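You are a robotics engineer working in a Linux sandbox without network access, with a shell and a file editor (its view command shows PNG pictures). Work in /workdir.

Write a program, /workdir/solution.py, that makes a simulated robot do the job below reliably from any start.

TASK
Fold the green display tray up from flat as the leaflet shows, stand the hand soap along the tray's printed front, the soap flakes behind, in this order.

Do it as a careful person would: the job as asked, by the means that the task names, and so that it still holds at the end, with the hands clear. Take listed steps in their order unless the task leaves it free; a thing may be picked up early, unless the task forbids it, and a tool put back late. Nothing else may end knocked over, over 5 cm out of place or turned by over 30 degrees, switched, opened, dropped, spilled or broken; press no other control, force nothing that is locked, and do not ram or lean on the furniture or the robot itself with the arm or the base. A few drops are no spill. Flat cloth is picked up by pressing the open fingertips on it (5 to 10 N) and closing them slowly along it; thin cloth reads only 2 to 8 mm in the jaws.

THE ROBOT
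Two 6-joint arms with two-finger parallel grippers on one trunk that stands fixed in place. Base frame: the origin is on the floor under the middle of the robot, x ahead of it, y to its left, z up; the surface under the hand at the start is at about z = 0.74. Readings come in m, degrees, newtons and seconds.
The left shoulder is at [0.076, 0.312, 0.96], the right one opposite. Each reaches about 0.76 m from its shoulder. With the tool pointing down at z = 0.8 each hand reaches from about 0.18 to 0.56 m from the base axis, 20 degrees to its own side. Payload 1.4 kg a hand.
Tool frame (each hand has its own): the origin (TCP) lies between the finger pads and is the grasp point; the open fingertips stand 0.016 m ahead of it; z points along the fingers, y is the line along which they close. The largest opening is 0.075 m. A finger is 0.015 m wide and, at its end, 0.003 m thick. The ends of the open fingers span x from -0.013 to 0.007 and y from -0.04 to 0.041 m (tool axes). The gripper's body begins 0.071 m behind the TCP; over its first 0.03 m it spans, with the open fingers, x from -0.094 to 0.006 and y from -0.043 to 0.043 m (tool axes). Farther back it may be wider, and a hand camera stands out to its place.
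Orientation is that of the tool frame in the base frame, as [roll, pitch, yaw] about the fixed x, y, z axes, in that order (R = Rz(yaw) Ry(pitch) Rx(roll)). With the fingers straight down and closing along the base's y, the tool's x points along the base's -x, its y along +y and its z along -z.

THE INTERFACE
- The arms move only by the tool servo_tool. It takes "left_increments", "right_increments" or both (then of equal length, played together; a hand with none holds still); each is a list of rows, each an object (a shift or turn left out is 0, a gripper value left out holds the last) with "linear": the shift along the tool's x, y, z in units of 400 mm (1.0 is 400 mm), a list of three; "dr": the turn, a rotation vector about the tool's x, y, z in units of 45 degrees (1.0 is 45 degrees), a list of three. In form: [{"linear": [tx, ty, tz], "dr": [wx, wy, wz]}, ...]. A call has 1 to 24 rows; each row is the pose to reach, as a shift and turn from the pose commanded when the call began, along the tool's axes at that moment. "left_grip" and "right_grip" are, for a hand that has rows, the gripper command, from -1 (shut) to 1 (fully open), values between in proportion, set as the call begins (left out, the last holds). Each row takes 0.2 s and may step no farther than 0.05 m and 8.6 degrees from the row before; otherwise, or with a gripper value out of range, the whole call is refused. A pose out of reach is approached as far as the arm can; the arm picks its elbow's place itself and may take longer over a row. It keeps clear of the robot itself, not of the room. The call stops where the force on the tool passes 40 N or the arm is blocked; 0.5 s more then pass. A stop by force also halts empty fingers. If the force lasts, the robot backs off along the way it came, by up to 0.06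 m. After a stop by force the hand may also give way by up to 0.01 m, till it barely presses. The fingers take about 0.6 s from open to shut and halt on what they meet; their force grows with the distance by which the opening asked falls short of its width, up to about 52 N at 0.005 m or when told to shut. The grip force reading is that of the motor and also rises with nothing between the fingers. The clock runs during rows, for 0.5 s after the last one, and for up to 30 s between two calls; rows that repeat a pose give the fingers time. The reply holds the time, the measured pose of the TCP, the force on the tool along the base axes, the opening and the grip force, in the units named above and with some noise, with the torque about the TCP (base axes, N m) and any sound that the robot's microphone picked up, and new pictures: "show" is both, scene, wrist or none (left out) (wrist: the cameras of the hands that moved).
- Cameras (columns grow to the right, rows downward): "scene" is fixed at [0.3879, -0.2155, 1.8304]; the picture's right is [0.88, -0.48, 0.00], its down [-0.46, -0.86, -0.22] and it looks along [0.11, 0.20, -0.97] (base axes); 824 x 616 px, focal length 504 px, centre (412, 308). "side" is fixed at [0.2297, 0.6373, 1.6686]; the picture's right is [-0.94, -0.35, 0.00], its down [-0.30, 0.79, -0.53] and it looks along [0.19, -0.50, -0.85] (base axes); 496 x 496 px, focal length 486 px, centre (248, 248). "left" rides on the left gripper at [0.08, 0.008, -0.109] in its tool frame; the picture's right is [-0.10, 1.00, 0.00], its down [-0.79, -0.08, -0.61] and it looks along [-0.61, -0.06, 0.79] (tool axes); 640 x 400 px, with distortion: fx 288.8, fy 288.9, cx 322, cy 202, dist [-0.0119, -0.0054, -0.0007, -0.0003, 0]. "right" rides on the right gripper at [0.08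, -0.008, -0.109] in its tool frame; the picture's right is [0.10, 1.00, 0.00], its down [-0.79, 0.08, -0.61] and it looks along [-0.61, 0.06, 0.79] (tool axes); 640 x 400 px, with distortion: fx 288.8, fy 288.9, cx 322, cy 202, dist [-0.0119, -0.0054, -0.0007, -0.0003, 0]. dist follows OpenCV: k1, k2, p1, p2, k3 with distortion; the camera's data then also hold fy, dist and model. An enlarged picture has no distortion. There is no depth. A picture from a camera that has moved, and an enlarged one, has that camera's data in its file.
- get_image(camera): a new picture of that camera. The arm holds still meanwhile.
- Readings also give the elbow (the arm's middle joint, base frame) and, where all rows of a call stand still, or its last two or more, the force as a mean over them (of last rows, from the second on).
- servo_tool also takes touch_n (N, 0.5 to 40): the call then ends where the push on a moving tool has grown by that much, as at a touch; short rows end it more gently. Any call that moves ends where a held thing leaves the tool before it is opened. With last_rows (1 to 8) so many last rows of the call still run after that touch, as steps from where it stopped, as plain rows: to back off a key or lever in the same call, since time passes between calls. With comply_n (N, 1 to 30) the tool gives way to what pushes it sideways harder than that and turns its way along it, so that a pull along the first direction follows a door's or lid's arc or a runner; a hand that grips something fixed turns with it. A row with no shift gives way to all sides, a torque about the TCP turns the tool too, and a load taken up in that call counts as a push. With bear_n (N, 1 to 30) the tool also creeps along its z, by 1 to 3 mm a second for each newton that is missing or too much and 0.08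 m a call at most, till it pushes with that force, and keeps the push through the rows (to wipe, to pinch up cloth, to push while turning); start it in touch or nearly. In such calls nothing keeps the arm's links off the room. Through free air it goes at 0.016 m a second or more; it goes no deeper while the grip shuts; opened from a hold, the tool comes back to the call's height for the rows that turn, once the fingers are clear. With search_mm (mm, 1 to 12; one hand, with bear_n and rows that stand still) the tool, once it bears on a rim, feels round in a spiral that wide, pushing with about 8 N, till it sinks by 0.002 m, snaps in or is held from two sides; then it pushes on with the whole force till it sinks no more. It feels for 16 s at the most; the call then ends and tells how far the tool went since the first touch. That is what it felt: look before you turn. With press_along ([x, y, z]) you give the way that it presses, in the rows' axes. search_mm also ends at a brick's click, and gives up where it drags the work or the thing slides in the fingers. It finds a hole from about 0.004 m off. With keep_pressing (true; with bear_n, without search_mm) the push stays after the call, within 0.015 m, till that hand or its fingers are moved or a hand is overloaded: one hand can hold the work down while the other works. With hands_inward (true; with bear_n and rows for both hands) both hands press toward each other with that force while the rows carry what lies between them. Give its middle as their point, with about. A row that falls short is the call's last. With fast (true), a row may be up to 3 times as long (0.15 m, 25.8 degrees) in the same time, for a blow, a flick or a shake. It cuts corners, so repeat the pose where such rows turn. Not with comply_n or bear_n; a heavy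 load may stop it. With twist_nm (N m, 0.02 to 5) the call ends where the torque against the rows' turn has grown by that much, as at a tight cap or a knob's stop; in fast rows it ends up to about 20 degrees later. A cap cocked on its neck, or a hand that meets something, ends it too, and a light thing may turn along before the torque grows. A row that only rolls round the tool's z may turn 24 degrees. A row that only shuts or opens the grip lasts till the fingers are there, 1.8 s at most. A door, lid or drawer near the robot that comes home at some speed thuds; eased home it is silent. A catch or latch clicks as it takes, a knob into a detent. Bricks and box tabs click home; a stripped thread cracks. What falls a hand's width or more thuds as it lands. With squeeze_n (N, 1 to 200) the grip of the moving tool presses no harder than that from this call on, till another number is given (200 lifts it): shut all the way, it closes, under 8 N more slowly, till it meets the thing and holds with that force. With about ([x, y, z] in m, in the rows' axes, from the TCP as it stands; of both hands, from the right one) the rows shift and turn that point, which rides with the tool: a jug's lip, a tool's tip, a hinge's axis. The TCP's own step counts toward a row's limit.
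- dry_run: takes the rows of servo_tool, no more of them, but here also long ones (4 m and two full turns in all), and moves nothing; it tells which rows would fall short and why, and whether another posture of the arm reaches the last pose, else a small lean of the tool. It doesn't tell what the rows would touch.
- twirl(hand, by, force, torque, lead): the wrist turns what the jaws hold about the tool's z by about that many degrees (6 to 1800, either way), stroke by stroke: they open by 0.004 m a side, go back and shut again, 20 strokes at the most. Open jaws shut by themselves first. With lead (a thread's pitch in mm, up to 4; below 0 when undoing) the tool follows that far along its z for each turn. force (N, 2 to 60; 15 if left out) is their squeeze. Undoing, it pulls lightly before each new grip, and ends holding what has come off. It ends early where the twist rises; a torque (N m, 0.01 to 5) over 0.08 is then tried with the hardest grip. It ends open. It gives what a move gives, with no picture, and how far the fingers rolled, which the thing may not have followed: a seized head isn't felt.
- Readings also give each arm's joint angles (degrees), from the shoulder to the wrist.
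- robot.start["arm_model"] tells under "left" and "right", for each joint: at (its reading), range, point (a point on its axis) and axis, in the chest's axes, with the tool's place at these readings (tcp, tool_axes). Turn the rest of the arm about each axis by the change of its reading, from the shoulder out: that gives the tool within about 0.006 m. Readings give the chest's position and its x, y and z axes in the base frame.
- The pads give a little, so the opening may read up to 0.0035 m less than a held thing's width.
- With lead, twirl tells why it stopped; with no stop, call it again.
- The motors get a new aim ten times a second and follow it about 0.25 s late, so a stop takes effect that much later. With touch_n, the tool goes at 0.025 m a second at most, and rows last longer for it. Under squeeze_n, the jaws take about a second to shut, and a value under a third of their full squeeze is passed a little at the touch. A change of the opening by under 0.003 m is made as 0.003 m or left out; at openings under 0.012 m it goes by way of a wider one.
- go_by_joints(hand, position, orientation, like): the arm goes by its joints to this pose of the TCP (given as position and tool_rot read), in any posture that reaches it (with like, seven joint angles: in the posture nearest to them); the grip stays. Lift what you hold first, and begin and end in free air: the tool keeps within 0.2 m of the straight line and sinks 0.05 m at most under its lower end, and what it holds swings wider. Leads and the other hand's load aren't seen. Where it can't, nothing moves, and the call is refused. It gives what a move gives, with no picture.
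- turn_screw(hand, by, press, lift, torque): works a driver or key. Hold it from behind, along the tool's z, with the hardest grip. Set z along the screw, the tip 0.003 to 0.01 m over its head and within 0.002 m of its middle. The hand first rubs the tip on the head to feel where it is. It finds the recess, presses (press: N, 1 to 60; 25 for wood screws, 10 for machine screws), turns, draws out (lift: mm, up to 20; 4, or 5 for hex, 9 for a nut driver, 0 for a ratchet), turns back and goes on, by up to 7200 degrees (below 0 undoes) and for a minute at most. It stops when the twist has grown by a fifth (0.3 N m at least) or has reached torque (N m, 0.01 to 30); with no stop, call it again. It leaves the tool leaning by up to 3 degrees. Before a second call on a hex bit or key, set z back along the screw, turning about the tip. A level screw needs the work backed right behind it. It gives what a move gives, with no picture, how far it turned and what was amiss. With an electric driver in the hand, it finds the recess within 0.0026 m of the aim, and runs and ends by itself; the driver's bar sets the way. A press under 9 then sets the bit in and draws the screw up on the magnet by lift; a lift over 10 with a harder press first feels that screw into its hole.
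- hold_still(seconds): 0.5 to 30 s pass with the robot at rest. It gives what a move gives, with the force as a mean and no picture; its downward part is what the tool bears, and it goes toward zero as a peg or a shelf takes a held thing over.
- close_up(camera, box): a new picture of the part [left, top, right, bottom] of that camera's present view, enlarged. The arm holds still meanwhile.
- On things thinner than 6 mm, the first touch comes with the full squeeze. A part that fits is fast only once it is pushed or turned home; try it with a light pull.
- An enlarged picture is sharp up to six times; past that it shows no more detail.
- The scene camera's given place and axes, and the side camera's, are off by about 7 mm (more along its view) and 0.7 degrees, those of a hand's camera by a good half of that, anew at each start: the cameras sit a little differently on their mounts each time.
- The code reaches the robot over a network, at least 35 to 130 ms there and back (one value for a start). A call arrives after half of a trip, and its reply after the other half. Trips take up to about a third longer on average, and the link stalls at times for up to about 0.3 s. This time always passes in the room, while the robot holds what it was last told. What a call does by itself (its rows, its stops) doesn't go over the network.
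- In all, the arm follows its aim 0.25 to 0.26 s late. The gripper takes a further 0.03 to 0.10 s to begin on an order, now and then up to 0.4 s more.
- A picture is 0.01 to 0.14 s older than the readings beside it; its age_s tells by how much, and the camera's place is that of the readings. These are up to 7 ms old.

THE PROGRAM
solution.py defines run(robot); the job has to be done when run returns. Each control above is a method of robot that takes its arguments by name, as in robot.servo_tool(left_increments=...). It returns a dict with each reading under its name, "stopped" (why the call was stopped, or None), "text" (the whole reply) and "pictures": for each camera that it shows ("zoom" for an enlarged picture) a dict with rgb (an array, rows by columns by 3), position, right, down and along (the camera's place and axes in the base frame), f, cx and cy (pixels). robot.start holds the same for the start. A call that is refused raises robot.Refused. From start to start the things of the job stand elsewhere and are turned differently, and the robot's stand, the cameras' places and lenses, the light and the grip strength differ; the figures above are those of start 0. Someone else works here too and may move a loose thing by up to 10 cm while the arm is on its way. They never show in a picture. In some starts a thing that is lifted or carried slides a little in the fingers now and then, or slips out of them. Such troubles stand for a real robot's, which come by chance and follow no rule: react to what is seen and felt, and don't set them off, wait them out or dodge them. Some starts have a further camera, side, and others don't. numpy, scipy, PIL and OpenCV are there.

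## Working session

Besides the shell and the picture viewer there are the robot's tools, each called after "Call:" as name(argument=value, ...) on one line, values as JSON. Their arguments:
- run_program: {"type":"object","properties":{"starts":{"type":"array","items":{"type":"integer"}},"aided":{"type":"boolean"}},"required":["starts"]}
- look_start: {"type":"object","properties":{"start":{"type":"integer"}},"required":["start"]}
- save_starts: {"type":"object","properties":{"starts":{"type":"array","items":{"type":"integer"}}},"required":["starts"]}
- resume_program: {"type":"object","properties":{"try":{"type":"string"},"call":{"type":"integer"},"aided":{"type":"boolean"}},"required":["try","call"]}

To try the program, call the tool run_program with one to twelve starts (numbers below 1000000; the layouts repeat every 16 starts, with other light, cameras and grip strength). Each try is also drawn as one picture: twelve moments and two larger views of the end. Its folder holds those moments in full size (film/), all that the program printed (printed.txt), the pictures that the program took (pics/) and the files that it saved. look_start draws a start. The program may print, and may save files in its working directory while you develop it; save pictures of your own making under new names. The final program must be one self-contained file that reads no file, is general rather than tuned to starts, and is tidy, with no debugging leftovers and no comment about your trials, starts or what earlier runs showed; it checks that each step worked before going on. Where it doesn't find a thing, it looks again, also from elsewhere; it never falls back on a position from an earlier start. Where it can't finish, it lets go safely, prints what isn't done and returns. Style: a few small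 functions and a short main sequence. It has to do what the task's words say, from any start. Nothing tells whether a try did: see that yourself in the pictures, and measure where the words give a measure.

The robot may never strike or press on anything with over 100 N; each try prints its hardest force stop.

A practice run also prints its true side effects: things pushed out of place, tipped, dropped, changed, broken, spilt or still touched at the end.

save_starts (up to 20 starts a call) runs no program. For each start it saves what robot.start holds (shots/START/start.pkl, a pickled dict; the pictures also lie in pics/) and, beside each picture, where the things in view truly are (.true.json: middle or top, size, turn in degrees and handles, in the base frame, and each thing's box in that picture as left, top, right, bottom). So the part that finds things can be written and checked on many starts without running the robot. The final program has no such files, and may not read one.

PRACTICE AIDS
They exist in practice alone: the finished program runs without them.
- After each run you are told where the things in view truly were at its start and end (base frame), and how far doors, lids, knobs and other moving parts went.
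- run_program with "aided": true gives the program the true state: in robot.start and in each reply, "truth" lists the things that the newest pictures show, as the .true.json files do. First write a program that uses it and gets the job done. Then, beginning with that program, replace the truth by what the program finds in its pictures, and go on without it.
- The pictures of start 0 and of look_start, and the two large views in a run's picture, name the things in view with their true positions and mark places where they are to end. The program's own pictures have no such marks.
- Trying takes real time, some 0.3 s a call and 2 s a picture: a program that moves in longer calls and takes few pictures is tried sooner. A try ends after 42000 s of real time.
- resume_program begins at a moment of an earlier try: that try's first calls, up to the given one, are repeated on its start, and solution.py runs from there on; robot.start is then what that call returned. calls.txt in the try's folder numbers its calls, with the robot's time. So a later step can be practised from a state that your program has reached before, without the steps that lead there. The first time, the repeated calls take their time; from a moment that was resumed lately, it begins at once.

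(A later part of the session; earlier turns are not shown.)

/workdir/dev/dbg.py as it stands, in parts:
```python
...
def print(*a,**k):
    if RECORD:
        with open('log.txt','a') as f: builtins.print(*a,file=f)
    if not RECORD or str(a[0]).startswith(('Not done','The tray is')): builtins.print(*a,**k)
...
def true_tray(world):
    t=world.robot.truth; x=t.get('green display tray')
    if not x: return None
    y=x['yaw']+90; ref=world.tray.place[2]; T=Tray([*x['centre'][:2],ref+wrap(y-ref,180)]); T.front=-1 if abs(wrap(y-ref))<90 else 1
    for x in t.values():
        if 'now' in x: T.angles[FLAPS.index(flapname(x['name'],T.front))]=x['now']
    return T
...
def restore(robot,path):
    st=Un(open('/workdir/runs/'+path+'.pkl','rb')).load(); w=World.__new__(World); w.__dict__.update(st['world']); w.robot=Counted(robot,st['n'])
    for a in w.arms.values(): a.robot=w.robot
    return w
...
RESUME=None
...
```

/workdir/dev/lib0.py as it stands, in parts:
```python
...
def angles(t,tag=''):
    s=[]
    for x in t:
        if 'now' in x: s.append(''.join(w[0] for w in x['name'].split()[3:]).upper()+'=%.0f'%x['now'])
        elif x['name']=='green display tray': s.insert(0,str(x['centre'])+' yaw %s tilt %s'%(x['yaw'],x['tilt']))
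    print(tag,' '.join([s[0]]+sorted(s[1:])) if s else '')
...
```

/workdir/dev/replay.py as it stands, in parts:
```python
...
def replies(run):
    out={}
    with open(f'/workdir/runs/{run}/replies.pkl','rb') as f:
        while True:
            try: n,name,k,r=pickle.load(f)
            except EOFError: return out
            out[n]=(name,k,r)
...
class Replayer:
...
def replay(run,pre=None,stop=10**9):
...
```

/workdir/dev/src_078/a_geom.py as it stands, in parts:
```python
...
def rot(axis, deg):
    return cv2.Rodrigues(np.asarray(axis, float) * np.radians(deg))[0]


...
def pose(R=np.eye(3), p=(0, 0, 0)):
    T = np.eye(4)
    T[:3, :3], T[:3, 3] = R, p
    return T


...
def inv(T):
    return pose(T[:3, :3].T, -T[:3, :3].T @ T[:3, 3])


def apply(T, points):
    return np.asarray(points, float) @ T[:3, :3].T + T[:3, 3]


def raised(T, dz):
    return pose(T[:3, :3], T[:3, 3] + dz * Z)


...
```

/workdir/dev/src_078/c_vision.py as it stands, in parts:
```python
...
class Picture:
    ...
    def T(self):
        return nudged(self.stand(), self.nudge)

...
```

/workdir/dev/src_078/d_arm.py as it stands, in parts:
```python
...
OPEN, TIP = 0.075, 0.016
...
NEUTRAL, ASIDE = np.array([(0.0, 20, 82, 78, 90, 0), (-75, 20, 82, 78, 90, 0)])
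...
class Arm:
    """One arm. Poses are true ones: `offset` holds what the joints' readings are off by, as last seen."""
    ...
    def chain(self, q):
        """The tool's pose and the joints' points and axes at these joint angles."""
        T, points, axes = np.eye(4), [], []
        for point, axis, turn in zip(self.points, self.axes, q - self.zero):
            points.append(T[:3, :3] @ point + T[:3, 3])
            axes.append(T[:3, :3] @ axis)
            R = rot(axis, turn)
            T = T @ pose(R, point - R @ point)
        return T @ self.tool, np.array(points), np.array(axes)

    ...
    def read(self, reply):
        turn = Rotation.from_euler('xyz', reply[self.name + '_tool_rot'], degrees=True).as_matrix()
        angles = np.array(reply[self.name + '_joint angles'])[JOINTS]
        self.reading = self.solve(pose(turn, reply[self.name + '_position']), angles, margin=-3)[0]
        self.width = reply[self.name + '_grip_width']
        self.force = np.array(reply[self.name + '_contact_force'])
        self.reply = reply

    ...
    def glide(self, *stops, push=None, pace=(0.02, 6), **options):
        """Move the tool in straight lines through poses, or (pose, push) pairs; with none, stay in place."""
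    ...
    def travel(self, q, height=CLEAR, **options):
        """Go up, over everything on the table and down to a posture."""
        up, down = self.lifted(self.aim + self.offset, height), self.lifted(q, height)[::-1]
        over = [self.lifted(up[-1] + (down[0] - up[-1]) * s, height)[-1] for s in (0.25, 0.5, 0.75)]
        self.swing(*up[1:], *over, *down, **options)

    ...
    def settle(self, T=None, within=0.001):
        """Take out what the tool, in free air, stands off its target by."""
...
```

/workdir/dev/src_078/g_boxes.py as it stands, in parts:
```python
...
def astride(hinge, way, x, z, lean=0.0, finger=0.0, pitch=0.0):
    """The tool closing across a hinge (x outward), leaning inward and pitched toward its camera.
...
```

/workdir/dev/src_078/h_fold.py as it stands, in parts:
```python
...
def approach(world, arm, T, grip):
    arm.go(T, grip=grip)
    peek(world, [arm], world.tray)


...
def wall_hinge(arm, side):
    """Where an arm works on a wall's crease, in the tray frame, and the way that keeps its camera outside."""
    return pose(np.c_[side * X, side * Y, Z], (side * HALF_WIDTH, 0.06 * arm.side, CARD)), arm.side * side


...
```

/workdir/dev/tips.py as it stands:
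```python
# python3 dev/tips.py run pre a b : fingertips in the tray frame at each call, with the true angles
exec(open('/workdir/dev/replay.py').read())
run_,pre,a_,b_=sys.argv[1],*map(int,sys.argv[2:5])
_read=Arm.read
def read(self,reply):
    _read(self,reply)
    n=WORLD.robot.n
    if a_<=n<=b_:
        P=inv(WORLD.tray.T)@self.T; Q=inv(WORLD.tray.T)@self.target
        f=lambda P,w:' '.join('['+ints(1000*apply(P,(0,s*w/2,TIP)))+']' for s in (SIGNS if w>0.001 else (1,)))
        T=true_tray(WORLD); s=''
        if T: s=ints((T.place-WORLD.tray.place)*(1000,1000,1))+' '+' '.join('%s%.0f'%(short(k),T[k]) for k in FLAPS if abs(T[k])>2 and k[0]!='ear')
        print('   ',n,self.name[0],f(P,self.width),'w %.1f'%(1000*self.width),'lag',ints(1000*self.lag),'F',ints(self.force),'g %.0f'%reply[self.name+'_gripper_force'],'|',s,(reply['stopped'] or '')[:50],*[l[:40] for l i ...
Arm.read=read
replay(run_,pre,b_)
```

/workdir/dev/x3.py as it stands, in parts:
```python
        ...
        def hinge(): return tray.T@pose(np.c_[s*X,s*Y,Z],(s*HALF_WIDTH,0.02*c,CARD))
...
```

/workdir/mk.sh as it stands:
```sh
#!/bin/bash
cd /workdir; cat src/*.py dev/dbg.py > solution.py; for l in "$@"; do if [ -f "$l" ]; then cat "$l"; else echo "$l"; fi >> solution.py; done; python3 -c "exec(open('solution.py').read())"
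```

```bash
cd /workdir && cat > dev/x31.py <<'E'
def probe(world,arm,side,bias,tilt=-2,sq=14,push=20,cy=0.012,x=-0.002,tops=(8,14,20,28,36,45),gap=0.0505,pitch=0):
    tray=world.tray; tray.place[:]=true_tray(world).place+bias
    frame,way=wall_hinge(arm,side); hinge=tray.T@frame
    def at(lean,width=gap,x=x): return astride(hinge,way,x,0,lean,-width/2,pitch)
    def st():
        P=inv(hinge)@arm.T; i,o=[apply(P,(0,s*way*arm.width/2,TIP))*1000 for s in (-1,1)]
        return 'i%.1f,%.1f o%.1f w%.1f g%.0f A%.1f|'%(i[0],i[2],o[2]-i[2],1000*arm.width,arm.reply[arm.name+'_gripper_force'],true_tray(world)['wall',side])
    before,after=at(-2,0.068,x-0.004),at(-2,OPEN,-0.012); out=[]
    arm.glide(raised(before,0.012),grip=0.068); arm.settle(within=0.002)
    arm.contact=np.array([0,-way*cy,TIP])
    arm.glide(before,(before,-6*Z),pace=(0.004,6))
    arm.glide(at(-2),hold=4,grip=gap,squeeze_n=30)
    arm.glide(at(tilt),push=-push*Z); out.append(st())
    arm.glide(hold=5,grip=0.04,squeeze_n=sq); out.append(st())
    for top in tops:
        arm.glide(at(top),pace=(0.02,2),hold=0); out.append(st())
        if arm.width<0.042: break
    arm.glide(at(8,OPEN,-0.012),push=-14*Z,pace=(0.02,4),grip=OPEN,squeeze_n=200)
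    arm.glide((after,-3*Z),(raised(after,0.012),0)); arm.contact=TIP*Z
    return out+['rest %.1f'%true_tray(world)['wall',side]]
def run(robot):
    world=restore(robot,RESUME); arm=world.arms[1]; tray=world.tray
    for a in world.arms.values(): a.offset[:]=a.usual_offset
    world.arms[-1].travel(ASIDE)
    tray.place[:]=true_tray(world).place+(-0.002,-0.008,-0.8)
    frame,way=wall_hinge(arm,SIDE_)
    approach(world,arm,astride(tray.T@frame,way,0.02,0.075),grip=OPEN)
    bias=tray.place-true_tray(world).place; print(bias)
    for k in TESTS:
        try: print(k,*probe(world,arm,SIDE_,bias,**k))
        except Trouble as t: print(k,'TROUBLE',str(t)[:60]); arm.contact=TIP*Z; arm.glide(raised(arm.T,0.02),push=0,grip=OPEN,squeeze_n=200)
        if true_tray(world)['wall',SIDE_]>8: break
SIDE_=1
TESTS=[{},dict(tilt=-4.5,sq=10),dict(tilt=-4.5),dict(sq=20),dict(tilt=-4.5,sq=20)]
E
./mk.sh "RESUME='079_start45/pre656'" dev/x31.py
```

```text
(no output)
```

Call:
resume_program(try="079_start45", call=656, aided=true)

```text
start 45: the program ran to its end; ended at 1842 s after 54 calls; force stops 1, the hardest at 40 N; side effects: none; picture: runs/083_start45/film.png
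truly, at the start (base frame, m): green display tray middle [0.462, 0.059, 0.741], turned -24.0 degrees; hand soap box middle [0.631, 0.325, 0.78], turned 54.0 degrees; hand soap box middle [0.399, 0.346, 0.78], turned -80.0 degrees; hand soap box middle [0.516, 0.289, 0.78], turned -154.0 degrees; soap flakes box middle [0.387, -0.251, 0.802], turned 140.0 degrees; soap flakes box middle [0.711, -0.387, 0.802], turned 78.0 degrees; green display tray front wall middle [0.426, -0.022, 0.741], turned to 0.0 degrees (shut 90.0, open 0.0); green display tray left front ear middle [0.306, 0.034, 0.741], turned to 0.0 degrees (shut 90.0, open 0.0); green display tray left outer wall middle [0.339, 0.114, 0.741], turned to 0.0 degrees (shut 90.0, open 0.0); green display tray left wall top middle [0.311, 0.126, 0.741], turned to -0.0 degrees (shut 90.0, open 0.0); green display tray right front ear middle [0.547, -0.074, 0.741], turned to 0.0 degrees (shut 90.0, open 0.0); green display tray left inner wall middle [0.285, 0.138, 0.741], turned to -0.0 degrees (shut 90.0, open 0.0); green display tray right outer wall middle [0.585, 0.003, 0.741], turned to 0.0 degrees (shut 90.0, open 0.0); green display tray left back ear middle [0.377, 0.192, 0.741], turned to 0.0 degrees (shut 90.0, open 0.0); green display tray back wall middle [0.498, 0.139, 0.741], turned to 0.0 degrees (shut 90.0, open 0.0); green display tray right wall top middle [0.612, -0.009, 0.741], turned to 0.0 degrees (shut 90.0, open 0.0)
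truly, at the end (base frame, m): green display tray middle [0.407, 0.014, 0.741], turned -50.0 degrees; hand soap box middle [0.631, 0.325, 0.78], turned 54.0 degrees; hand soap box middle [0.395, 0.524, 0.78], turned -146.0 degrees; hand soap box middle [0.502, 0.517, 0.78], turned -153.0 degrees; soap flakes box middle [0.397, -0.527, 0.802], turned 145.0 degrees; soap flakes box middle [0.711, -0.387, 0.802], turned 78.0 degrees; green display tray back wall middle [0.475, 0.071, 0.742], turned to 0.0 degrees (shut 90.0, open 0.0); green display tray left back ear middle [0.389, 0.171, 0.742], turned to 0.6 degrees (shut 90.0, open 0.0); green display tray left outer wall middle [0.32, 0.117, 0.742], turned to 0.0 degrees (shut 90.0, open 0.0); green display tray left wall top middle [0.301, 0.14, 0.742], turned to -0.0 degrees (shut 90.0, open 0.0); green display tray left inner wall middle [0.282, 0.163, 0.742], turned to -0.0 degrees (shut 90.0, open 0.0); green display tray front wall middle [0.357, -0.028, 0.768], turned to 81.0 degrees (shut 90.0, open 0.0); green display tray left front ear middle [0.272, 0.073, 0.766], turned to -1.2 degrees (shut 90.0, open 0.0); green display tray right back ear middle [0.559, -0.031, 0.742], turned to 0.1 degrees (shut 90.0, open 0.0); green display tray right outer wall middle [0.495, -0.089, 0.742], turned to 0.0 degrees (shut 90.0, open 0.0); green display tray right wall top middle [0.514, -0.112, 0.742], turned to 0.0 degrees (shut 90.0, open 0.0)
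truly, parts that move: green display tray front wall turns from 90 (shut) to 0 (open) degrees: 0 at the start, 0 to 136.8 on the way, 81 at the end; green display tray left front ear turns from 90 (shut) to 0 (open) degrees: 0 at the start, -2.9 to 0.3 on the way, -1.2 at the end; green display tray left outer wall turns from 90 (shut) to 0 (open) degrees: 0 at the start, 0 to 0.3 on the way, 0 at the end; green display tray left wall top turns from 90 (shut) to 0 (open) degrees: -0 at the start, -0.1 to -0 on the way, -0 at the end; green display tray right front ear turns from 90 (shut) to 0 (open) degrees: 0 at the start, -2.9 to 0.1 on the way, -1.3 at the end; green display tray left inner wall turns from 90 (shut) to 0 (open) degrees: -0 at the start, -0 to -0 on the way, -0 at the end; green display tray right outer wall turns from 90 (shut) to 0 (open) degrees: 0 at the start, 0 to 0.1 on the way, 0 at the end; green display tray left back ear turns from 90 (shut) to 0 (open) degrees: 0 at the start, 0 to 0.6 on the way, 0.6 at the end
```

```bash
cd /workdir && cat runs/$(ls runs | tail -1)/log.txt
```

```text
  pk 659 l 0.88 tip -7,-3,6 T -9,-7,0
[-0.011  -0.0154 -0.6921]
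{} i-2.2,2.1 o-1.9 w50.4 g0 A-0.0| i1.8,1.7 o-1.7 w40.9 g3 A-0.0| i0.2,1.1 o4.8 w40.3 g0 A-0.0| rest 0.0
{'tilt': -4.5, 'sq': 10} i-0.2,1.4 o-2.6 w50.6 g0 A-0.0| i8.1,1.2 o-2.0 w41.2 g2 A-0.0| i5.2,0.9 o5.6 w40.5 g0 A-0.0| rest 0.0
{'tilt': -4.5} i1.4,1.3 o-2.5 w51.1 g0 A-0.0| i8.4,0.9 o-1.9 w41.4 g6 A0.0| i5.7,0.9 o5.4 w39.8 g0 A0.0| rest 0.0
{'sq': 20} i-1.3,1.7 o-2.0 w51.3 g2 A0.0| i1.3,1.9 o-1.7 w41.2 g1 A0.0| i0.7,0.9 o5.0 w40.7 g0 A0.0| rest 0.0
{'tilt': -4.5, 'sq': 20} i1.2,1.2 o-2.5 w50.6 g0 A-0.1| i7.0,1.2 o-1.9 w41.4 g6 A-0.0| i4.5,1.0 o5.5 w39.8 g0 A-0.0| rest 0.0
```

```bash
cd /workdir && sed -i 's/    tray.place\[:\]=true_tray(world).place+(-0.002,-0.008,-0.8)/    tray.place[:]=true_tray(world).place+(-0.002,-0.008,-0.8); tray.angles[:]=true_tray(world).angles; tray.hoped={}/' dev/x31.py && sed -i 's/^    world.arms\[-1\].travel(ASIDE)/    world.arms[-1].travel(ASIDE); world.robot.get_image(camera="scene")/' dev/x31.py && ./mk.sh "RESUME='079_start45/pre656'" dev/x31.py
```

```text
(no output)
```

Call:
resume_program(try="079_start45", call=656, aided=true)

```text
start 45: the program ran to its end; ended at 1861 s after 56 calls; force stops 0; side effects: none; picture: runs/084_start45/film.png
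truly, at the start (base frame, m): green display tray middle [0.462, 0.059, 0.741], turned -24.0 degrees; hand soap box middle [0.631, 0.325, 0.78], turned 54.0 degrees; hand soap box middle [0.399, 0.346, 0.78], turned -80.0 degrees; hand soap box middle [0.516, 0.289, 0.78], turned -154.0 degrees; soap flakes box middle [0.387, -0.251, 0.802], turned 140.0 degrees; soap flakes box middle [0.711, -0.387, 0.802], turned 78.0 degrees; green display tray front wall middle [0.426, -0.022, 0.741], turned to 0.0 degrees (shut 90.0, open 0.0); green display tray left front ear middle [0.306, 0.034, 0.741], turned to 0.0 degrees (shut 90.0, open 0.0); green display tray left outer wall middle [0.339, 0.114, 0.741], turned to 0.0 degrees (shut 90.0, open 0.0); green display tray left wall top middle [0.311, 0.126, 0.741], turned to -0.0 degrees (shut 90.0, open 0.0); green display tray right front ear middle [0.547, -0.074, 0.741], turned to 0.0 degrees (shut 90.0, open 0.0); green display tray left inner wall middle [0.285, 0.138, 0.741], turned to -0.0 degrees (shut 90.0, open 0.0); green display tray right outer wall middle [0.585, 0.003, 0.741], turned to 0.0 degrees (shut 90.0, open 0.0); green display tray left back ear middle [0.377, 0.192, 0.741], turned to 0.0 degrees (shut 90.0, open 0.0); green display tray back wall middle [0.498, 0.139, 0.741], turned to 0.0 degrees (shut 90.0, open 0.0); green display tray right wall top middle [0.612, -0.009, 0.741], turned to 0.0 degrees (shut 90.0, open 0.0)
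truly, at the end (base frame, m): green display tray middle [0.408, 0.015, 0.741], turned -50.0 degrees; hand soap box middle [0.631, 0.325, 0.78], turned 54.0 degrees; hand soap box middle [0.395, 0.524, 0.78], turned -146.0 degrees; hand soap box middle [0.502, 0.517, 0.78], turned -153.0 degrees; soap flakes box middle [0.397, -0.527, 0.802], turned 145.0 degrees; soap flakes box middle [0.711, -0.387, 0.802], turned 78.0 degrees; green display tray back wall middle [0.476, 0.071, 0.742], turned to 1.1 degrees (shut 90.0, open 0.0); green display tray left back ear middle [0.39, 0.172, 0.742], turned to 0.4 degrees (shut 90.0, open 0.0); green display tray left outer wall middle [0.321, 0.119, 0.742], turned to 0.4 degrees (shut 90.0, open 0.0); green display tray left wall top middle [0.302, 0.142, 0.742], turned to -0.0 degrees (shut 90.0, open 0.0); green display tray left inner wall middle [0.284, 0.164, 0.742], turned to -0.0 degrees (shut 90.0, open 0.0); green display tray front wall middle [0.357, -0.027, 0.768], turned to 80.8 degrees (shut 90.0, open 0.0); green display tray left front ear middle [0.273, 0.074, 0.766], turned to -1.2 degrees (shut 90.0, open 0.0); green display tray right back ear middle [0.559, -0.031, 0.742], turned to 0.1 degrees (shut 90.0, open 0.0); green display tray right outer wall middle [0.494, -0.089, 0.742], turned to 0.3 degrees (shut 90.0, open 0.0); green display tray right wall top middle [0.513, -0.112, 0.742], turned to 0.0 degrees (shut 90.0, open 0.0)
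truly, parts that move: green display tray front wall turns from 90 (shut) to 0 (open) degrees: 0 at the start, 0 to 81.4 on the way, 80.8 at the end; green display tray left front ear turns from 90 (shut) to 0 (open) degrees: 0 at the start, -1.3 to 0 on the way, -1.2 at the end; green display tray left outer wall turns from 90 (shut) to 0 (open) degrees: 0 at the start, 0 to 0.4 on the way, 0.4 at the end; green display tray left wall top turns from 90 (shut) to 0 (open) degrees: -0 at the start, -0 to -0 on the way, -0 at the end; green display tray right front ear turns from 90 (shut) to 0 (open) degrees: 0 at the start, -1.3 to 0 on the way, -1.3 at the end; green display tray left inner wall turns from 90 (shut) to 0 (open) degrees: -0 at the start, -0 to -0 on the way, -0 at the end; green display tray right outer wall turns from 90 (shut) to 0 (open) degrees: 0 at the start, 0 to 0.3 on the way, 0.3 at the end; green display tray left back ear turns from 90 (shut) to 0 (open) degrees: 0 at the start, 0 to 0.4 on the way, 0.4 at the end
```

```bash
cd /workdir && cat runs/$(ls runs | tail -1)/log.txt
```

```text
  pk 660 l 0.98 tip 0,1,1 T -1,0,0
[-0.0031 -0.0083 -0.9813]
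{} i-1.4,-5.0 o-1.8 w50.6 g0 A0.2| i-1.3,-5.0 o-1.8 w50.1 g13 A0.2| i-1.6,-4.2 o5.8 w50.1 g12 A8.6| i-2.7,-4.4 o10.3 w47.1 g0 A0.0| i-2.3,-4.1 o12.7 w41.2 g0 A0.0| rest 0.0
{'tilt': -4.5, 'sq': 10} i2.2,-5.8 o-2.5 w49.9 g0 A0.2| i7.8,-5.7 o-2.5 w43.9 g7 A0.2| i5.5,-3.9 o5.4 w39.1 g0 A0.1| rest 0.0
{'tilt': -4.5} i2.1,-6.0 o-2.4 w50.1 g1 A0.2| i6.0,-5.8 o-2.4 w45.8 g10 A0.2| i4.4,-4.0 o5.5 w40.3 g0 A0.0| rest 0.0
{'sq': 20} i-0.8,-4.7 o-1.8 w50.1 g0 A0.1| i-0.9,-4.8 o-1.8 w49.7 g18 A0.1| i-1.8,-4.1 o5.8 w49.7 g18 A8.7| i-2.5,-3.7 o10.4 w49.7 g18 A14.2| i-2.0,-3.9 o13.0 w41.2 g0 A0.6| rest 0.6
{'tilt': -4.5, 'sq': 20} i1.0,-5.7 o-2.6 w50.4 g0 A0.9| i7.4,-5.8 o-2.4 w43.2 g13 A1.0| i5.7,-3.8 o5.4 w40.3 g0 A1.1| rest 1.1
```

```bash
cd /workdir && cat > dev/x32.py <<'E'
def probe(world,arm,side,bias,tilt=-2,sq=8,push=20,cy=0.012,tops=(2,4,6,8,10,12,14),gap=0.0505,pitch=0,yaw=0,x=None,lat=0):
    tray=world.tray; tray.place[:]=true_tray(world).place+bias
    x=0.0485-gap if x is None else x
    frame,way=wall_hinge(arm,side); hinge=tray.T@frame@pose(rot(Z,yaw))
    def at(lean,width=gap,x=x): return astride(hinge,way,x,0,lean,-width/2,pitch)
    def st():
        P=inv(hinge)@arm.T; i,o=[apply(P,(0,s*way*arm.width/2,TIP))*1000 for s in (-1,1)]
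        return 'i%.1f o%.1f w%.1f g%.0f|'%(i[0],o[2]-i[2],1000*arm.width,arm.reply[arm.name+'_gripper_force'])
    before,after=at(-2,OPEN,x-0.004),at(-2,OPEN,min(x,-0.012)); out=[]
    arm.glide(raised(before,0.012),grip=OPEN); arm.settle(within=0.002)
    arm.contact=np.array([0,-way*cy,TIP])
    arm.glide(before,(before,-6*Z),pace=(0.004,6))
    arm.glide(at(-2),hold=4,grip=gap,squeeze_n=30)
    arm.glide(at(tilt),push=-push*Z-lat*hinge[:3,0]); out.append(st())
    arm.glide(hold=6,grip=0.04,squeeze_n=sq); out.append(st()); A=0
    for top in tops:
        arm.glide(at(top),pace=(0.02,2),hold=0); a=true_tray(world)['wall',side]
        if a<A or arm.width<0.042: break
        A=a; s=st()
    else: out.append('HELD')
    out+=[s if A else '','A %.1f'%A]
    arm.glide(at(4,OPEN,min(x,-0.012)),push=-14*Z,pace=(0.02,4),grip=OPEN,squeeze_n=200)
    arm.glide((after,-3*Z),(raised(after,0.012),0)); arm.contact=TIP*Z
    return out+['rest %.1f'%true_tray(world)['wall',side]]
def run(robot):
    world=restore(robot,RESUME); arm=world.arms[1]; tray=world.tray
    for a in world.arms.values(): a.offset[:]=a.usual_offset
    world.arms[-1].travel(ASIDE); world.robot.get_image(camera="scene")
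    tray.place[:]=true_tray(world).place+(-0.002,-0.008,-0.8); tray.angles[:]=true_tray(world).angles; tray.hoped={}
    frame,way=wall_hinge(arm,SIDE_)
    approach(world,arm,astride(tray.T@frame,way,0.02,0.075),grip=OPEN)
    bias=tray.place-true_tray(world).place; print(bias)
    for k in TESTS:
        try: print(k,*probe(world,arm,SIDE_,bias,**k))
        except Trouble as t: print(k,'TROUBLE',str(t)[:60]); arm.contact=TIP*Z; arm.glide(raised(arm.T,0.02),push=0,grip=OPEN,squeeze_n=200)
        if true_tray(world)['wall',SIDE_]>8: break
SIDE_=1
TESTS=[{},dict(gap=.055),dict(gap=.06),dict(gap=.058,tilt=-3.5),dict(gap=.055,tilt=-1),dict(gap=.055,push=12),dict(gap=.055,pitch=6),dict(gap=.055,pitch=-6),dict(gap=.055,yaw=4),dict(gap=.055,yaw=-4),dict(gap=.055,lat=5),dict(gap=.055,sq=14)]
E
./mk.sh "RESUME='079_start45/pre656'" dev/x32.py
```

```text
(no output)
```

Call:
resume_program(try="079_start45", call=656, aided=true)

```text
start 45: the program ran to its end; ended at 2052 s after 182 calls; force stops 0; side effects: none; picture: runs/085_start45/film.png
truly, at the start (base frame, m): green display tray middle [0.462, 0.059, 0.741], turned -24.0 degrees; hand soap box middle [0.631, 0.325, 0.78], turned 54.0 degrees; hand soap box middle [0.399, 0.346, 0.78], turned -80.0 degrees; hand soap box middle [0.516, 0.289, 0.78], turned -154.0 degrees; soap flakes box middle [0.387, -0.251, 0.802], turned 140.0 degrees; soap flakes box middle [0.711, -0.387, 0.802], turned 78.0 degrees; green display tray front wall middle [0.426, -0.022, 0.741], turned to 0.0 degrees (shut 90.0, open 0.0); green display tray left front ear middle [0.306, 0.034, 0.741], turned to 0.0 degrees (shut 90.0, open 0.0); green display tray left outer wall middle [0.339, 0.114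, 0.741], turned to 0.0 degrees (shut 90.0, open 0.0); green display tray left wall top middle [0.311, 0.126, 0.741], turned to -0.0 degrees (shut 90.0, open 0.0); green display tray right front ear middle [0.547, -0.074, 0.741], turned to 0.0 degrees (shut 90.0, open 0.0); green display tray left inner wall middle [0.285, 0.138, 0.741], turned to -0.0 degrees (shut 90.0, open 0.0); green display tray right outer wall middle [0.585, 0.003, 0.741], turned to 0.0 degrees (shut 90.0, open 0.0); green display tray left back ear middle [0.377, 0.192, 0.741], turned to 0.0 degrees (shut 90.0, open 0.0); green display tray back wall middle [0.498, 0.139, 0.741], turned to 0.0 degrees (shut 90.0, open 0.0); green display tray right wall top middle [0.612, -0.009, 0.741], turned to 0.0 degrees (shut 90.0, open 0.0)
truly, at the end (base frame, m): green display tray middle [0.413, 0.017, 0.741], turned -52.0 degrees; hand soap box middle [0.631, 0.325, 0.78], turned 54.0 degrees; hand soap box middle [0.395, 0.524, 0.78], turned -146.0 degrees; hand soap box middle [0.502, 0.517, 0.78], turned -153.0 degrees; soap flakes box middle [0.397, -0.527, 0.802], turned 145.0 degrees; soap flakes box middle [0.711, -0.387, 0.802], turned 78.0 degrees; green display tray back wall middle [0.482, 0.071, 0.742], turned to 1.0 degrees (shut 90.0, open 0.0); green display tray left back ear middle [0.4, 0.175, 0.742], turned to 0.0 degrees (shut 90.0, open 0.0); green display tray left outer wall middle [0.33, 0.124, 0.742], turned to 0.0 degrees (shut 90.0, open 0.0); green display tray left wall top middle [0.312, 0.148, 0.742], turned to -0.0 degrees (shut 90.0, open 0.0); green display tray left inner wall middle [0.294, 0.171, 0.742], turned to -0.0 degrees (shut 90.0, open 0.0); green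 display tray front wall middle [0.361, -0.023, 0.768], turned to 80.6 degrees (shut 90.0, open 0.0); green display tray left front ear middle [0.28, 0.081, 0.766], turned to -1.1 degrees (shut 90.0, open 0.0); green display tray right back ear middle [0.562, -0.034, 0.742], turned to 0.1 degrees (shut 90.0, open 0.0); green display tray right outer wall middle [0.495, -0.089, 0.742], turned to 0.1 degrees (shut 90.0, open 0.0); green display tray right wall top middle [0.514, -0.113, 0.742], turned to 0.0 degrees (shut 90.0, open 0.0)
truly, parts that move: green display tray front wall turns from 90 (shut) to 0 (open) degrees: 0 at the start, 0 to 81.4 on the way, 80.6 at the end; green display tray left front ear turns from 90 (shut) to 0 (open) degrees: 0 at the start, -1.3 to 0 on the way, -1.1 at the end; green display tray left outer wall turns from 90 (shut) to 0 (open) degrees: 0 at the start, 0 to 0.3 on the way, 0 at the end; green display tray left wall top turns from 90 (shut) to 0 (open) degrees: -0 at the start, -0 to -0 on the way, -0 at the end; green display tray right front ear turns from 90 (shut) to 0 (open) degrees: 0 at the start, -1.3 to 0 on the way, -1.3 at the end; green display tray left inner wall turns from 90 (shut) to 0 (open) degrees: -0 at the start, -0 to -0 on the way, -0 at the end; green display tray right outer wall turns from 90 (shut) to 0 (open) degrees: 0 at the start, 0 to 0.1 on the way, 0.1 at the end; green display tray left back ear turns from 90 (shut) to 0 (open) degrees: 0 at the start, 0 to 0.1 on the way, 0 at the end
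```

```bash
cd /workdir && cat runs/$(ls runs | tail -1)/log.txt
```

```text
  pk 660 l 0.98 tip 0,1,1 T -1,0,0
[-0.0031 -0.0083 -0.9813]
{} i0.3 o-1.6 w50.6 g1| i0.5 o-1.6 w50.1 g11| i-0.5 o9.2 w50.1 g11| A 12.1 rest 0.0
{'gap': 0.055} i-3.8 o-1.7 w54.3 g0| i-3.7 o-1.8 w53.6 g10| i-4.7 o9.9 w53.1 g8| A 13.3 rest 0.1
{'gap': 0.06} i-10.3 o-1.8 w60.0 g0| i-10.2 o-1.9 w59.6 g10| i-11.0 o9.1 w59.1 g8| A 12.7 rest 0.1
{'gap': 0.058, 'tilt': -3.5} i-7.2 o-2.5 w59.3 g0| i-3.3 o-2.4 w55.2 g5| i-4.6 o8.7 w52.2 g6| A 11.7 rest 0.0
{'gap': 0.055, 'tilt': -1} i-3.8 o-0.7 w55.0 g0| i-1.8 o-0.3 w52.0 g6| i-1.9 o1.8 w51.7 g6| A 1.8 rest 1.1
{'gap': 0.055, 'push': 12} i-3.9 o-1.7 w54.5 g1| i-0.3 o-1.2 w49.5 g5| i2.6 o3.3 w45.8 g4| A 6.3 rest 0.0
{'gap': 0.055, 'pitch': 6} i-3.2 o-1.1 w55.0 g0| i-2.8 o-1.1 w53.8 g10| i-4.6 o10.4 w53.4 g7| A 13.5 rest 0.0
{'gap': 0.055, 'pitch': -6} i-3.0 o-1.6 w54.5 g0| i-2.6 o-1.6 w53.6 g10| HELD i-3.4 o11.7 w53.1 g8| A 15.3 rest 0.0
{'gap': 0.055, 'yaw': 4} i-4.8 o-1.8 w55.4 g1| i-4.7 o-1.8 w55.0 g10| i-5.0 o6.5 w54.5 g9| A 9.5 rest 0.4
{'gap': 0.055, 'yaw': -4} i-4.6 o-1.7 w53.8 g1| i-4.5 o-1.7 w53.1 g10| i-4.5 o5.1 w52.9 g8| A 8.3 rest 0.5
{'gap': 0.055, 'lat': 5} i-7.4 o-2.0 w55.2 g0| i-7.6 o-2.0 w55.0 g10| HELD i-8.6 o11.5 w54.5 g7| A 16.2 rest 0.4
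{'gap': 0.055, 'sq': 14} i-4.9 o-1.5 w54.7 g0| i-4.7 o-1.6 w53.6 g10| HELD i-5.8 o11.8 w52.9 g13| A 16.0 rest 1.0
```

```bash
cd /workdir && sed -i 's/^TESTS=.*/F=(8,14,20,26,32,38,45)\nTESTS=[dict(gap=.055,lat=4,sq=8,tops=F),dict(gap=.055,lat=4,sq=14,tops=F),dict(gap=.055,lat=4,sq=20,tops=F)]/' dev/x32.py && sed -i "s/        A=a; s=st()/        A=a; s=st(); out.append('%.0f:w%.1f'%(A,1000*arm.width))/; s/if true_tray(world)\['wall',SIDE_\]>8: break/if true_tray(world)['wall',SIDE_]>30: break/" dev/x32.py && ./mk.sh "RESUME='079_start45/pre656'" dev/x32.py
```

```text
(no output)
```

Call:
resume_program(try="079_start45", call=656, aided=true)

```text
start 45: the program ran to its end; ended at 1856 s after 53 calls; force stops 0; side effects: none; picture: runs/086_start45/film.png
truly, at the start (base frame, m): green display tray middle [0.462, 0.059, 0.741], turned -24.0 degrees; hand soap box middle [0.631, 0.325, 0.78], turned 54.0 degrees; hand soap box middle [0.399, 0.346, 0.78], turned -80.0 degrees; hand soap box middle [0.516, 0.289, 0.78], turned -154.0 degrees; soap flakes box middle [0.387, -0.251, 0.802], turned 140.0 degrees; soap flakes box middle [0.711, -0.387, 0.802], turned 78.0 degrees; green display tray front wall middle [0.426, -0.022, 0.741], turned to 0.0 degrees (shut 90.0, open 0.0); green display tray left front ear middle [0.306, 0.034, 0.741], turned to 0.0 degrees (shut 90.0, open 0.0); green display tray left outer wall middle [0.339, 0.114, 0.741], turned to 0.0 degrees (shut 90.0, open 0.0); green display tray left wall top middle [0.311, 0.126, 0.741], turned to -0.0 degrees (shut 90.0, open 0.0); green display tray right front ear middle [0.547, -0.074, 0.741], turned to 0.0 degrees (shut 90.0, open 0.0); green display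 tray left inner wall middle [0.285, 0.138, 0.741], turned to -0.0 degrees (shut 90.0, open 0.0); green display tray right outer wall middle [0.585, 0.003, 0.741], turned to 0.0 degrees (shut 90.0, open 0.0); green display tray left back ear middle [0.377, 0.192, 0.741], turned to 0.0 degrees (shut 90.0, open 0.0); green display tray back wall middle [0.498, 0.139, 0.741], turned to 0.0 degrees (shut 90.0, open 0.0); green display tray right wall top middle [0.612, -0.009, 0.741], turned to 0.0 degrees (shut 90.0, open 0.0)
truly, at the end (base frame, m): green display tray middle [0.406, 0.015, 0.741], turned -51.0 degrees; hand soap box middle [0.631, 0.325, 0.78], turned 54.0 degrees; hand soap box middle [0.395, 0.524, 0.78], turned -146.0 degrees; hand soap box middle [0.502, 0.517, 0.78], turned -153.0 degrees; soap flakes box middle [0.397, -0.527, 0.802], turned 145.0 degrees; soap flakes box middle [0.711, -0.387, 0.802], turned 78.0 degrees; green display tray back wall middle [0.471, 0.067, 0.757], turned to 35.4 degrees (shut 90.0, open 0.0); green display tray left back ear middle [0.386, 0.169, 0.756], turned to 0.0 degrees (shut 90.0, open 0.0); green display tray left outer wall middle [0.321, 0.119, 0.742], turned to 0.5 degrees (shut 90.0, open 0.0); green display tray left wall top middle [0.302, 0.142, 0.742], turned to -0.0 degrees (shut 90.0, open 0.0); green display tray left inner wall middle [0.283, 0.165, 0.742], turned to -0.0 degrees (shut 90.0, open 0.0); green display tray front wall middle [0.356, -0.027, 0.768], turned to 80.9 degrees (shut 90.0, open 0.0); green display tray left front ear middle [0.272, 0.075, 0.766], turned to -1.2 degrees (shut 90.0, open 0.0); green display tray right back ear middle [0.554, -0.036, 0.756], turned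 to 0.1 degrees (shut 90.0, open 0.0); green display tray right outer wall middle [0.492, -0.09, 0.742], turned to 0.1 degrees (shut 90.0, open 0.0); green display tray right wall top middle [0.511, -0.113, 0.742], turned to 0.0 degrees (shut 90.0, open 0.0)
truly, parts that move: green display tray front wall turns from 90 (shut) to 0 (open) degrees: 0 at the start, 0 to 81.4 on the way, 80.9 at the end; green display tray left front ear turns from 90 (shut) to 0 (open) degrees: 0 at the start, -1.3 to 0 on the way, -1.2 at the end; green display tray left outer wall turns from 90 (shut) to 0 (open) degrees: 0 at the start, 0 to 0.9 on the way, 0.5 at the end; green display tray left wall top turns from 90 (shut) to 0 (open) degrees: -0 at the start, -0 to -0 on the way, -0 at the end; green display tray right front ear turns from 90 (shut) to 0 (open) degrees: 0 at the start, -1.3 to 0 on the way, -1.2 at the end; green display tray left inner wall turns from 90 (shut) to 0 (open) degrees: -0 at the start, -0 to -0 on the way, -0 at the end; green display tray right outer wall turns from 90 (shut) to 0 (open) degrees: 0 at the start, 0 to 0.1 on the way, 0.1 at the end; green display tray left back ear turns from 90 (shut) to 0 (open) degrees: 0 at the start, 0 to 0 on the way, 0 at the end
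```

```bash
cd /workdir && cat runs/$(ls runs | tail -1)/log.txt
```

```text
  pk 660 l 0.99 tip 0,1,1 T -1,0,0
[-0.0031 -0.0082 -1.02  ]
{'gap': 0.055, 'lat': 4, 'sq': 8, 'tops': (8, 14, 20, 26, 32, 38, 45)} i-6.9 o-2.1 w54.1 g0| i-7.1 o-2.1 w53.8 g10| 10:w53.6 15:w53.4 22:w52.9 27:w52.9 i-8.8 o21.1 w52.9 g5| A 27.3 rest 10.5
{'gap': 0.055, 'lat': 4, 'sq': 14, 'tops': (8, 14, 20, 26, 32, 38, 45)} i-6.6 o-2.1 w54.3 g0| i-6.8 o-2.1 w53.4 g10| 21:w52.9 27:w52.4 33:w52.2 36:w48.8 43:w49.0 49:w49.0 56:w49.0 HELD i-8.4 o33.9 w49.0 g12| A 56.3 rest 21.0
{'gap': 0.055, 'lat': 4, 'sq': 20, 'tops': (8, 14, 20, 26, 32, 38, 45)} i-7.1 o-2.2 w54.7 g0| i-3.0 o-1.9 w46.0 g17| 32:w45.8 38:w45.8 44:w45.8 50:w45.5 57:w44.9 63:w44.9 72:w43.7 HELD i-6.9 o30.4 w43.7 g15| A 71.8 rest 35.4
```

```bash
cd /workdir && cat dev/gap.py; grep -v "^  pk\|^  box" runs/079_start32/log.txt | cut -c1-220 | tail -32; python3 dev/tips.py 079_start32 364 370 420 2>&1 | grep -v "^  box"| cut -c1-200
```

```text
exec(open('/workdir/dev/replay.py').read())
from scipy.optimize import nnls
def dist(A,B):
    D=(A[:,None]-B[None]).reshape(-1,3)
    M=np.r_[D.T*1000,1e3*np.ones((1,len(D)))]; x,_=nnls(M,np.r_[0,0,0,1e3],maxiter=5000); return np.linalg.norm(D.T@x/x.sum())*1000
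NAMES=['f+','f-','body','cam','wrist','fore']
def gap(A,B):
    d=np.array([[dist(a,b) for b in B] for a in A]); k=np.argsort(d,axis=None)[:3]
    return ' '.join('%s/%s %.0f'%(NAMES[i],NAMES[j],d[i,j]) for i,j in zip(*np.unravel_index(k,d.shape)))
if __name__=='__main__' and len(sys.argv)>3:
    run_=sys.argv[1]; R=replies(run_); rb=Replayer(run_,0,0); arms=[Arm(rb,s) for s in SIGNS]
    for n in range(int(sys.argv[2]),int(sys.argv[3])+1):
        r=R[n][2]
        if isinstance(r,str) or 'left_position' not in r: continue
        for a in arms: a.read(r)
        print(n,''.join(h[0] for h in HANDS if h+'_increments' in R[n][1]),gap(*[a.parts(a.reading) for a in arms]),[l[l.find('(row'):][:100] for l in r['text'].split('\n') if 'out of reach' in l])
[259] 599s 0.456,-0.007,-50 err -5,4,1.1 W+85/84 W-81/80
== find the printed front
  print {1: array([0.], dtype=float32), -1: array([0.27], dtype=float32)}
[269] 614s 0.456,-0.006,-50 err -5,5,1.1 W+83/84 W-80/80
== fold the left ears in
[285] 647s 0.423,-0.004,-1 err -5,2,0.5 W+83/83 W-82/82
== fold the left ears in
  ear 0.0069
  ear 0.0073
[312] 713s 0.422,-0.004,0 err -6,2,1.0 W+83/84 W-82/82 E++88/87 E-+86/86
== fold the right ears in
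  ear 0.0066
  ear 0.0079
[339] 779s 0.421,-0.003,-1 err -6,3,1.2 W+83/84 W-83/82 E++88/87 E-+86/86 E+-91/87 E--89/88
== roll the left end over
[364] 840s 0.422,-0.001,-1 err -5,5,1.3 W+77/77 W-82/82 E++88/87 E-+86/86 I+11/15 E+-88/87 E--89/88
== roll the left end over
SHORT right ['arm can: row 10 (row 10: the arm would meet the other arm; short by 0.007 m and 2.0 degrees)']
Trouble: the right arm fell short of a pose
[392] 892s 0.428,-0.011,-4 err -5,5,0.8 W+77/78 W-83/82 E++87/87 E-+86/88 O+52/50 T+20/35 I+43/27 E+-87/87 E--89/88
== roll the left end over
SHORT right ['arm can: row 10 (row 10: the arm would meet the other arm; short by 0.011 m and 3.0 degrees)']
Trouble: the right arm fell short of a pose
[419] 945s 0.438,-0.016,-7 err -5,7,1.4 W+80/81 W-82/82 E++87/87 E-+86/87 O+55/49 T+20/38 I+43/28 E+-87/86 E--88/88
== roll the left end over
Trouble: the left arm cannot reach that far
[442] 982s 0.437,-0.018,-7 err -5,6,1.2 W+80/80 W-83/82 E++87/87 E-+86/87 O+51/49 T+24/38 I+42/27 E+-87/86 E--88/88
== roll the left end over
Trouble: the left arm cannot reach that far
[465] 1021s 0.436,-0.021,-7 err -6,4,1.2 W+79/80 W-83/82 E++87/87 E-+86/87 O+49/49 T+9/37 I+58/27 E+-87/86 E--88/88
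== roll the left end over
Not done: cut off by the development cap
[364] 1s 0.422,-0.001,-1 err -5,5,1.3 W+77/77 W-82/82 E++88/87 E-+86/86 I+11/15 E+-88/87 E--89/88
== roll the left end over
    371 l [-244,597,218] [-187,548,222] w 74.9 lag 72,-33,1 F -3,-6,-3 g 0 | 5,-5,-1 W+77 W-82 I+15 
    372 l [-323,613,218] [-251,594,218] w 74.9 lag 0,-1,-1 F -2,-8,-3 g 0 | 5,-5,-1 W+77 W-82 I+15 
    373 r [-23,-11,87] w 0.0 lag -3,-1,-3 F 0,0,2 g 36 | 5,-5,-1 W+77 W-82 I+15 
    374 r [-20,-9,88] w 0.0 lag 0,1,-2 F 1,-2,2 g 36 | 5,-5,-1 W+77 W-82 I+15 
  pk 375 r 0.95 tip 2,-1,0 T -2,3,0
    376 r [-20,-10,16] w 0.0 lag 0,0,-2 F 0,-1,2 g 36 | 7,-8,-1 W+77 W-82 I+15 
    377 r [-19,-9,18] w 0.0 lag 1,1,0 F 5,1,-3 g 36 | 7,-8,-1 W+77 W-82 I+15 
    378 r [-24,-12,-3] w 0.0 lag -4,-2,-6 F 2,0,20 g 36 | 7,-8,-1 W+77 W-82 I+15 
    379 l [-1,237,26] w 0.0 lag -1,0,-4 F 1,0,2 g 39 | 7,-8,-1 W+77 W-82 I+15 
    380 l [-1,236,26] w 0.0 lag -1,-1,-4 F 6,2,-2 g 38 | 7,-8,-1 W+77 W-82 I+15 
    381 l [-1,236,26] w 0.0 lag -1,0,-4 F 7,2,-4 g 38 | 7,-8,-1 W+77 W-82 I+15 
    382 l [0,236,28] w 0.0 lag 0,0,-2 F 6,2,-3 g 38 | 7,-8,-1 W+77 W-82 I+15 
    383 l [-5,207,4] w 0.0 lag -5,-4,1 F 6,4,-3 g 38 | 7,-8,-1 W+77 W-82 I+18 
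    384 l [40,109,82] w 0.0 lag 2,-2,6 F -9,0,4 g 39 | 7,-8,-1 W+77 W-82 O+75 T+7 I+29 
    385 l [36,85,51] w 0.0 lag -2,-11,-3 F -6,0,18 g 38 | 7,-8,-1 W+77 W-82 O+89 T+58 I+39 
    386 r [-20,-8,77] w 0.0 lag 0,2,4 F 0,0,-4 g 36 | 7,-8,-1 W+78 W-82 O+89 T+62 I+36 
    387 r [-20,125,84] [-20,71,82] w 54.1 lag 0,-4,3 F -4,-9,0 g 0 | 7,-8,-1 W+78 W-82 O+89 T+62 I+35 
SHORT right ['arm can: row 10 (row 10: the arm would meet the other arm; short by 0.007 m and 2.0 degrees)']
    388 r [-21,122,84] [-21,68,82] w 54.1 lag -1,-7,3 F -1,-2,0 g 0 | 7,-8,-1 W+78 W-82 O+89 T+62 I+35 
Trouble: the right arm fell short of a pose
    389 r [-21,132,84] [-21,58,82] w 73.9 lag 0,0,0 F 0,0,0 g 0 | 7,-8,-1 W+78 W-82 O+89 T+63 I+34 
    390 r [-43,135,126] [-43,61,122] w 73.9 lag 1,4,8 F 4,6,0 g 0 | 7,-8,-1 W+78 W-82 O+89 T+63 I+34 
    391 l [38,83,58] [38,79,77] w 19.8 lag 2,-4,17 F 0,1,3 g 0 | 8,-8,-1 W+78 W-82 O+90 T+60 I+33 
    392 l [43,120,89] [44,116,109] w 20.1 lag 0,-1,3 F 10,3,-4 g 0 | 13,-18,-4 W+78 W-82 O+50 T+35 I+27 
    393 r [-69,-216,239] [4,-230,240] w 73.9 lag 1,1,7 F 6,1,2 g 0 | 13,-18,-4 W+78 W-82 O+50 T+35 I+27 
    394 r [-69,-216,239] [4,-228,240] w 73.9 lag 2,2,7 F 5,2,2 g 0 | 13,-18,-4 W+78 W-82 O+50 T+35 I+27 
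    395 l [-6,231,232] [-80,217,231] w 74.9 lag 0,2,3 F 6,0,2 g 0 | 13,-18,-4 W+78 W-82 O+50 T+35 I+27 
    396 l [-6,231,232] [-80,217,231] w 74.9 lag 0,2,3 F 6,0,3 g 0 | 13,-18,-4 W+78 W-82 O+50 T+35 I+27 
[392] 2s 0.428,-0.011,-4 err -5,5,0.8 W+77/78 W-83/82 E++87/87 E-+86/88 O+52/50 T+20/35 I+43/27 E+-87/87 E--89/88
== roll the left end over
    400 l [-285,591,218] [-225,546,223] w 74.9 lag 72,-32,1 F -4,-6,-3 g 0 | 5,-5,-1 W+78 W-82 O+50 T+35 I+27 
    401 l [-365,600,221] [-292,586,221] w 74.9 lag 1,-2,2 F -1,-8,-3 g 0 | 5,-5,-1 W+78 W-82 O+50 T+35 I+27 
    402 r [-23,-12,88] w 0.0 lag -3,-2,-2 F 0,-2,2 g 40 | 5,-5,-1 W+78 W-82 O+50 T+35 I+27 
    403 r [-20,-10,88] w 0.0 lag 0,0,-2 F 1,-1,2 g 40 | 5,-5,-1 W+78 W-82 O+50 T+35 I+27 
  pk 404 r 0.97 tip 2,-1,1 T -1,2,0
    405 r [-21,-10,19] w 0.0 lag -1,0,1 F -1,-1,3 g 40 | 6,-8,-1 W+78 W-82 O+50 T+35 I+27 
    406 r [-24,-13,-3] w 0.0 lag -4,-2,-6 F 0,-1,20 g 40 | 6,-8,-1 W+78 W-82 O+50 T+35 I+27 
    407 l [-4,234,30] w 0.0 lag -4,-3,0 F 0,0,2 g 40 | 6,-8,-1 W+78 W-82 O+50 T+35 I+27 
    408 l [1,235,33] w 0.0 lag 1,-2,3 F -7,-3,2 g 40 | 6,-8,-1 W+78 W-82 O+50 T+35 I+27 
    409 l [0,236,32] w 0.0 lag 0,0,2 F 0,0,2 g 40 | 6,-8,-1 W+78 W-82 O+50 T+35 I+27 
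    410 l [-2,201,5] w 0.0 lag -3,-10,2 F 7,1,-4 g 40 | 6,-8,-1 W+78 W-82 O+50 T+35 I+27 
    411 l [39,107,78] w 0.0 lag 0,-4,2 F -12,-1,2 g 40 | 6,-8,-1 W+78 W-82 O+65 T+37 I+28 
    412 l [34,84,49] w 0.0 lag -4,-11,-5 F -8,-1,19 g 40 | 6,-8,-1 W+79 W-82 O+78 T+58 I+49 
    413 r [-22,-8,77] w 0.0 lag -2,2,4 F -1,-1,-4 g 40 | 6,-8,-1 W+80 W-82 O+78 T+61 I+46 
    414 r [-20,118,84] [-20,64,81] w 53.8 lag 0,-10,2 F -6,-8,1 g 0 | 6,-8,-1 W+80 W-82 O+78 T+63 I+44 
SHORT right ['arm can: row 10 (row 10: the arm would meet the other arm; short by 0.011 m and 3.0 degrees)']
    415 r [-20,116,84] [-20,62,81] w 53.8 lag -1,-13,2 F 1,0,0 g 0 | 6,-8,-1 W+80 W-82 O+77 T+64 I+43 
Trouble: the right arm fell short of a pose
    416 r [-19,125,84] [-19,52,81] w 73.6 lag 0,-1,0 F 0,0,0 g 0 | 6,-8,-1 W+80 W-82 O+77 T+65 I+42 
    417 r [-42,127,128] [-41,54,123] w 73.6 lag 1,4,11 F 3,4,0 g 0 | 6,-8,-1 W+81 W-82 O+77 T+66 I+41 
    418 l [42,83,56] [42,78,75] w 19.8 lag 7,-4,16 F 2,2,4 g 0 | 12,-10,-1 W+81 W-82 O+75 T+67 I+40 
    419 l [55,121,80] [55,116,99] w 20.1 lag 7,-1,-6 F 1,-1,-4 g 0 | 16,-15,-4 W+81 W-82 O+49 T+38 I+28 
    420 r [-56,-221,239] [17,-231,240] w 73.6 lag 1,0,7 F 6,1,3 g 0 | 16,-15,-4 W+81 W-82 O+49 T+38 I+28 
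stop 421
```

```bash
cd /workdir && python3 dev/gap.py 079_start32 385 387; python3 dev/gap.py 079_start32 414 414; python3 - <<'E'
exec(open('/workdir/dev/replay.py').read())
R=replies('079_start32')
for n in (387,414):
    r=R[n][2]; print([ (k,r[k]) for k in r if 'joint angles' in k or 'elbow' in k or 'position' in k or 'tool_rot' in k]); print([l for l in r['text'].split('\n') if 'reach' in l])
rb=Replayer('079_start32',0,0); a=Arm(rb,1); print(a.limits,a.points,a.axes,a.zero,a.tool)
E
ls runs/079_start32/film
```

```text
385 l f-/body 93 f+/body 96 f-/f+ 99 []
386 r f-/f+ 99 f+/f+ 101 f-/f- 101 []
387 r body/f+ 40 f-/f+ 47 cam/f+ 54 ['(row 10: the arm would meet the other arm; short by 0.007 m and 2.0 degrees)']
414 r body/f+ 41 f-/f+ 45 f+/f+ 54 ['(row 10: the arm would meet the other arm; short by 0.011 m and 3.0 degrees)']
[('left_position', [0.4645, 0.0937, 0.795]), ('left_tool_rot', [-107.0, 2.7, 169.4]), ('left_joint angles', [6.9, 71.6, 0.0, 61.7, 55.9, 17.2, -12.5]), ('left_elbow', [0.329, 0.2669, 1.0428]), ('right_position', [0.3982, 0.0961, 0.8385]), ('right_tool_rot', [174.7, 33.6, 175.2]), ('right_joint angles', [53.8, 45.3, 0.0, 76.3, 34.6, 114.9, 51.7]), ('right_elbow', [0.183, -0.1322, 1.146]), ('chest position', [-0.0004, -0.0001, 0.96])]
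['right hand out of reach, approached as far as the arm can: row 10 (row 10: the arm would meet the other arm; short by 0.007 m and 2.0 degrees)']
[('left_position', [0.474, 0.0806, 0.7934]), ('left_tool_rot', [-107.2, 2.0, 166.1]), ('left_joint angles', [8.7, 80.8, 0.0, 43.1, 70.7, 17.7, -17.4]), ('left_elbow', [0.3371, 0.2582, 1.0019]), ('right_position', [0.4101, 0.0803, 0.8374]), ('right_tool_rot', [174.4, 33.5, 171.6]), ('right_joint angles', [51.7, 44.7, 0.0, 77.7, 34.3, 115.3, 53.1]), ('right_elbow', [0.1871, -0.1391, 1.1482]), ('chest position', [-0.0004, -0.0001, 0.96])]
['right hand out of reach, approached as far as the arm can: row 10 (row 10: the arm would meet the other arm; short by 0.011 m and 3.0 degrees)']
[[-148.  173.]
 [ -88.  118.]
 [  20.  175.]
 [ -88.   88.]
 [   2.  178.]
 [-118.  118.]] [[0.0599 0.2999 0.9191]
 [0.076  0.3118 0.96  ]
 [0.1607 0.3748 1.202 ]
 [0.3628 0.5254 1.1925]
 [0.3952 0.5495 1.119 ]
 [0.3636 0.5266 1.0833]] [[ 0.      0.     -1.    ]
 [-0.5972  0.8021  0.    ]
 [-0.5972  0.8021  0.    ]
 [-0.5972  0.8021  0.    ]
 [ 0.802   0.5972  0.0123]
 [-0.0028 -0.0168  0.9999]] [-36.69  23.56  82.35  73.38  90.68 -35.93] [[-0.9999 -0.013   0.0028  0.32  ]
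 [-0.013   0.9998  0.0168  0.5282]
 [-0.003   0.0168 -0.9999  0.9521]
 [ 0.      0.      0.      1.    ]]
00_0s.png
01_57s.png
02_119s.png
03_196s.png
04_263s.png
05_383s.png
06_502s.png
07_699s.png
08_801s.png
09_934s.png
10_1051s.png
11_1160s.png
```

View /workdir/runs/079_start32/film.png

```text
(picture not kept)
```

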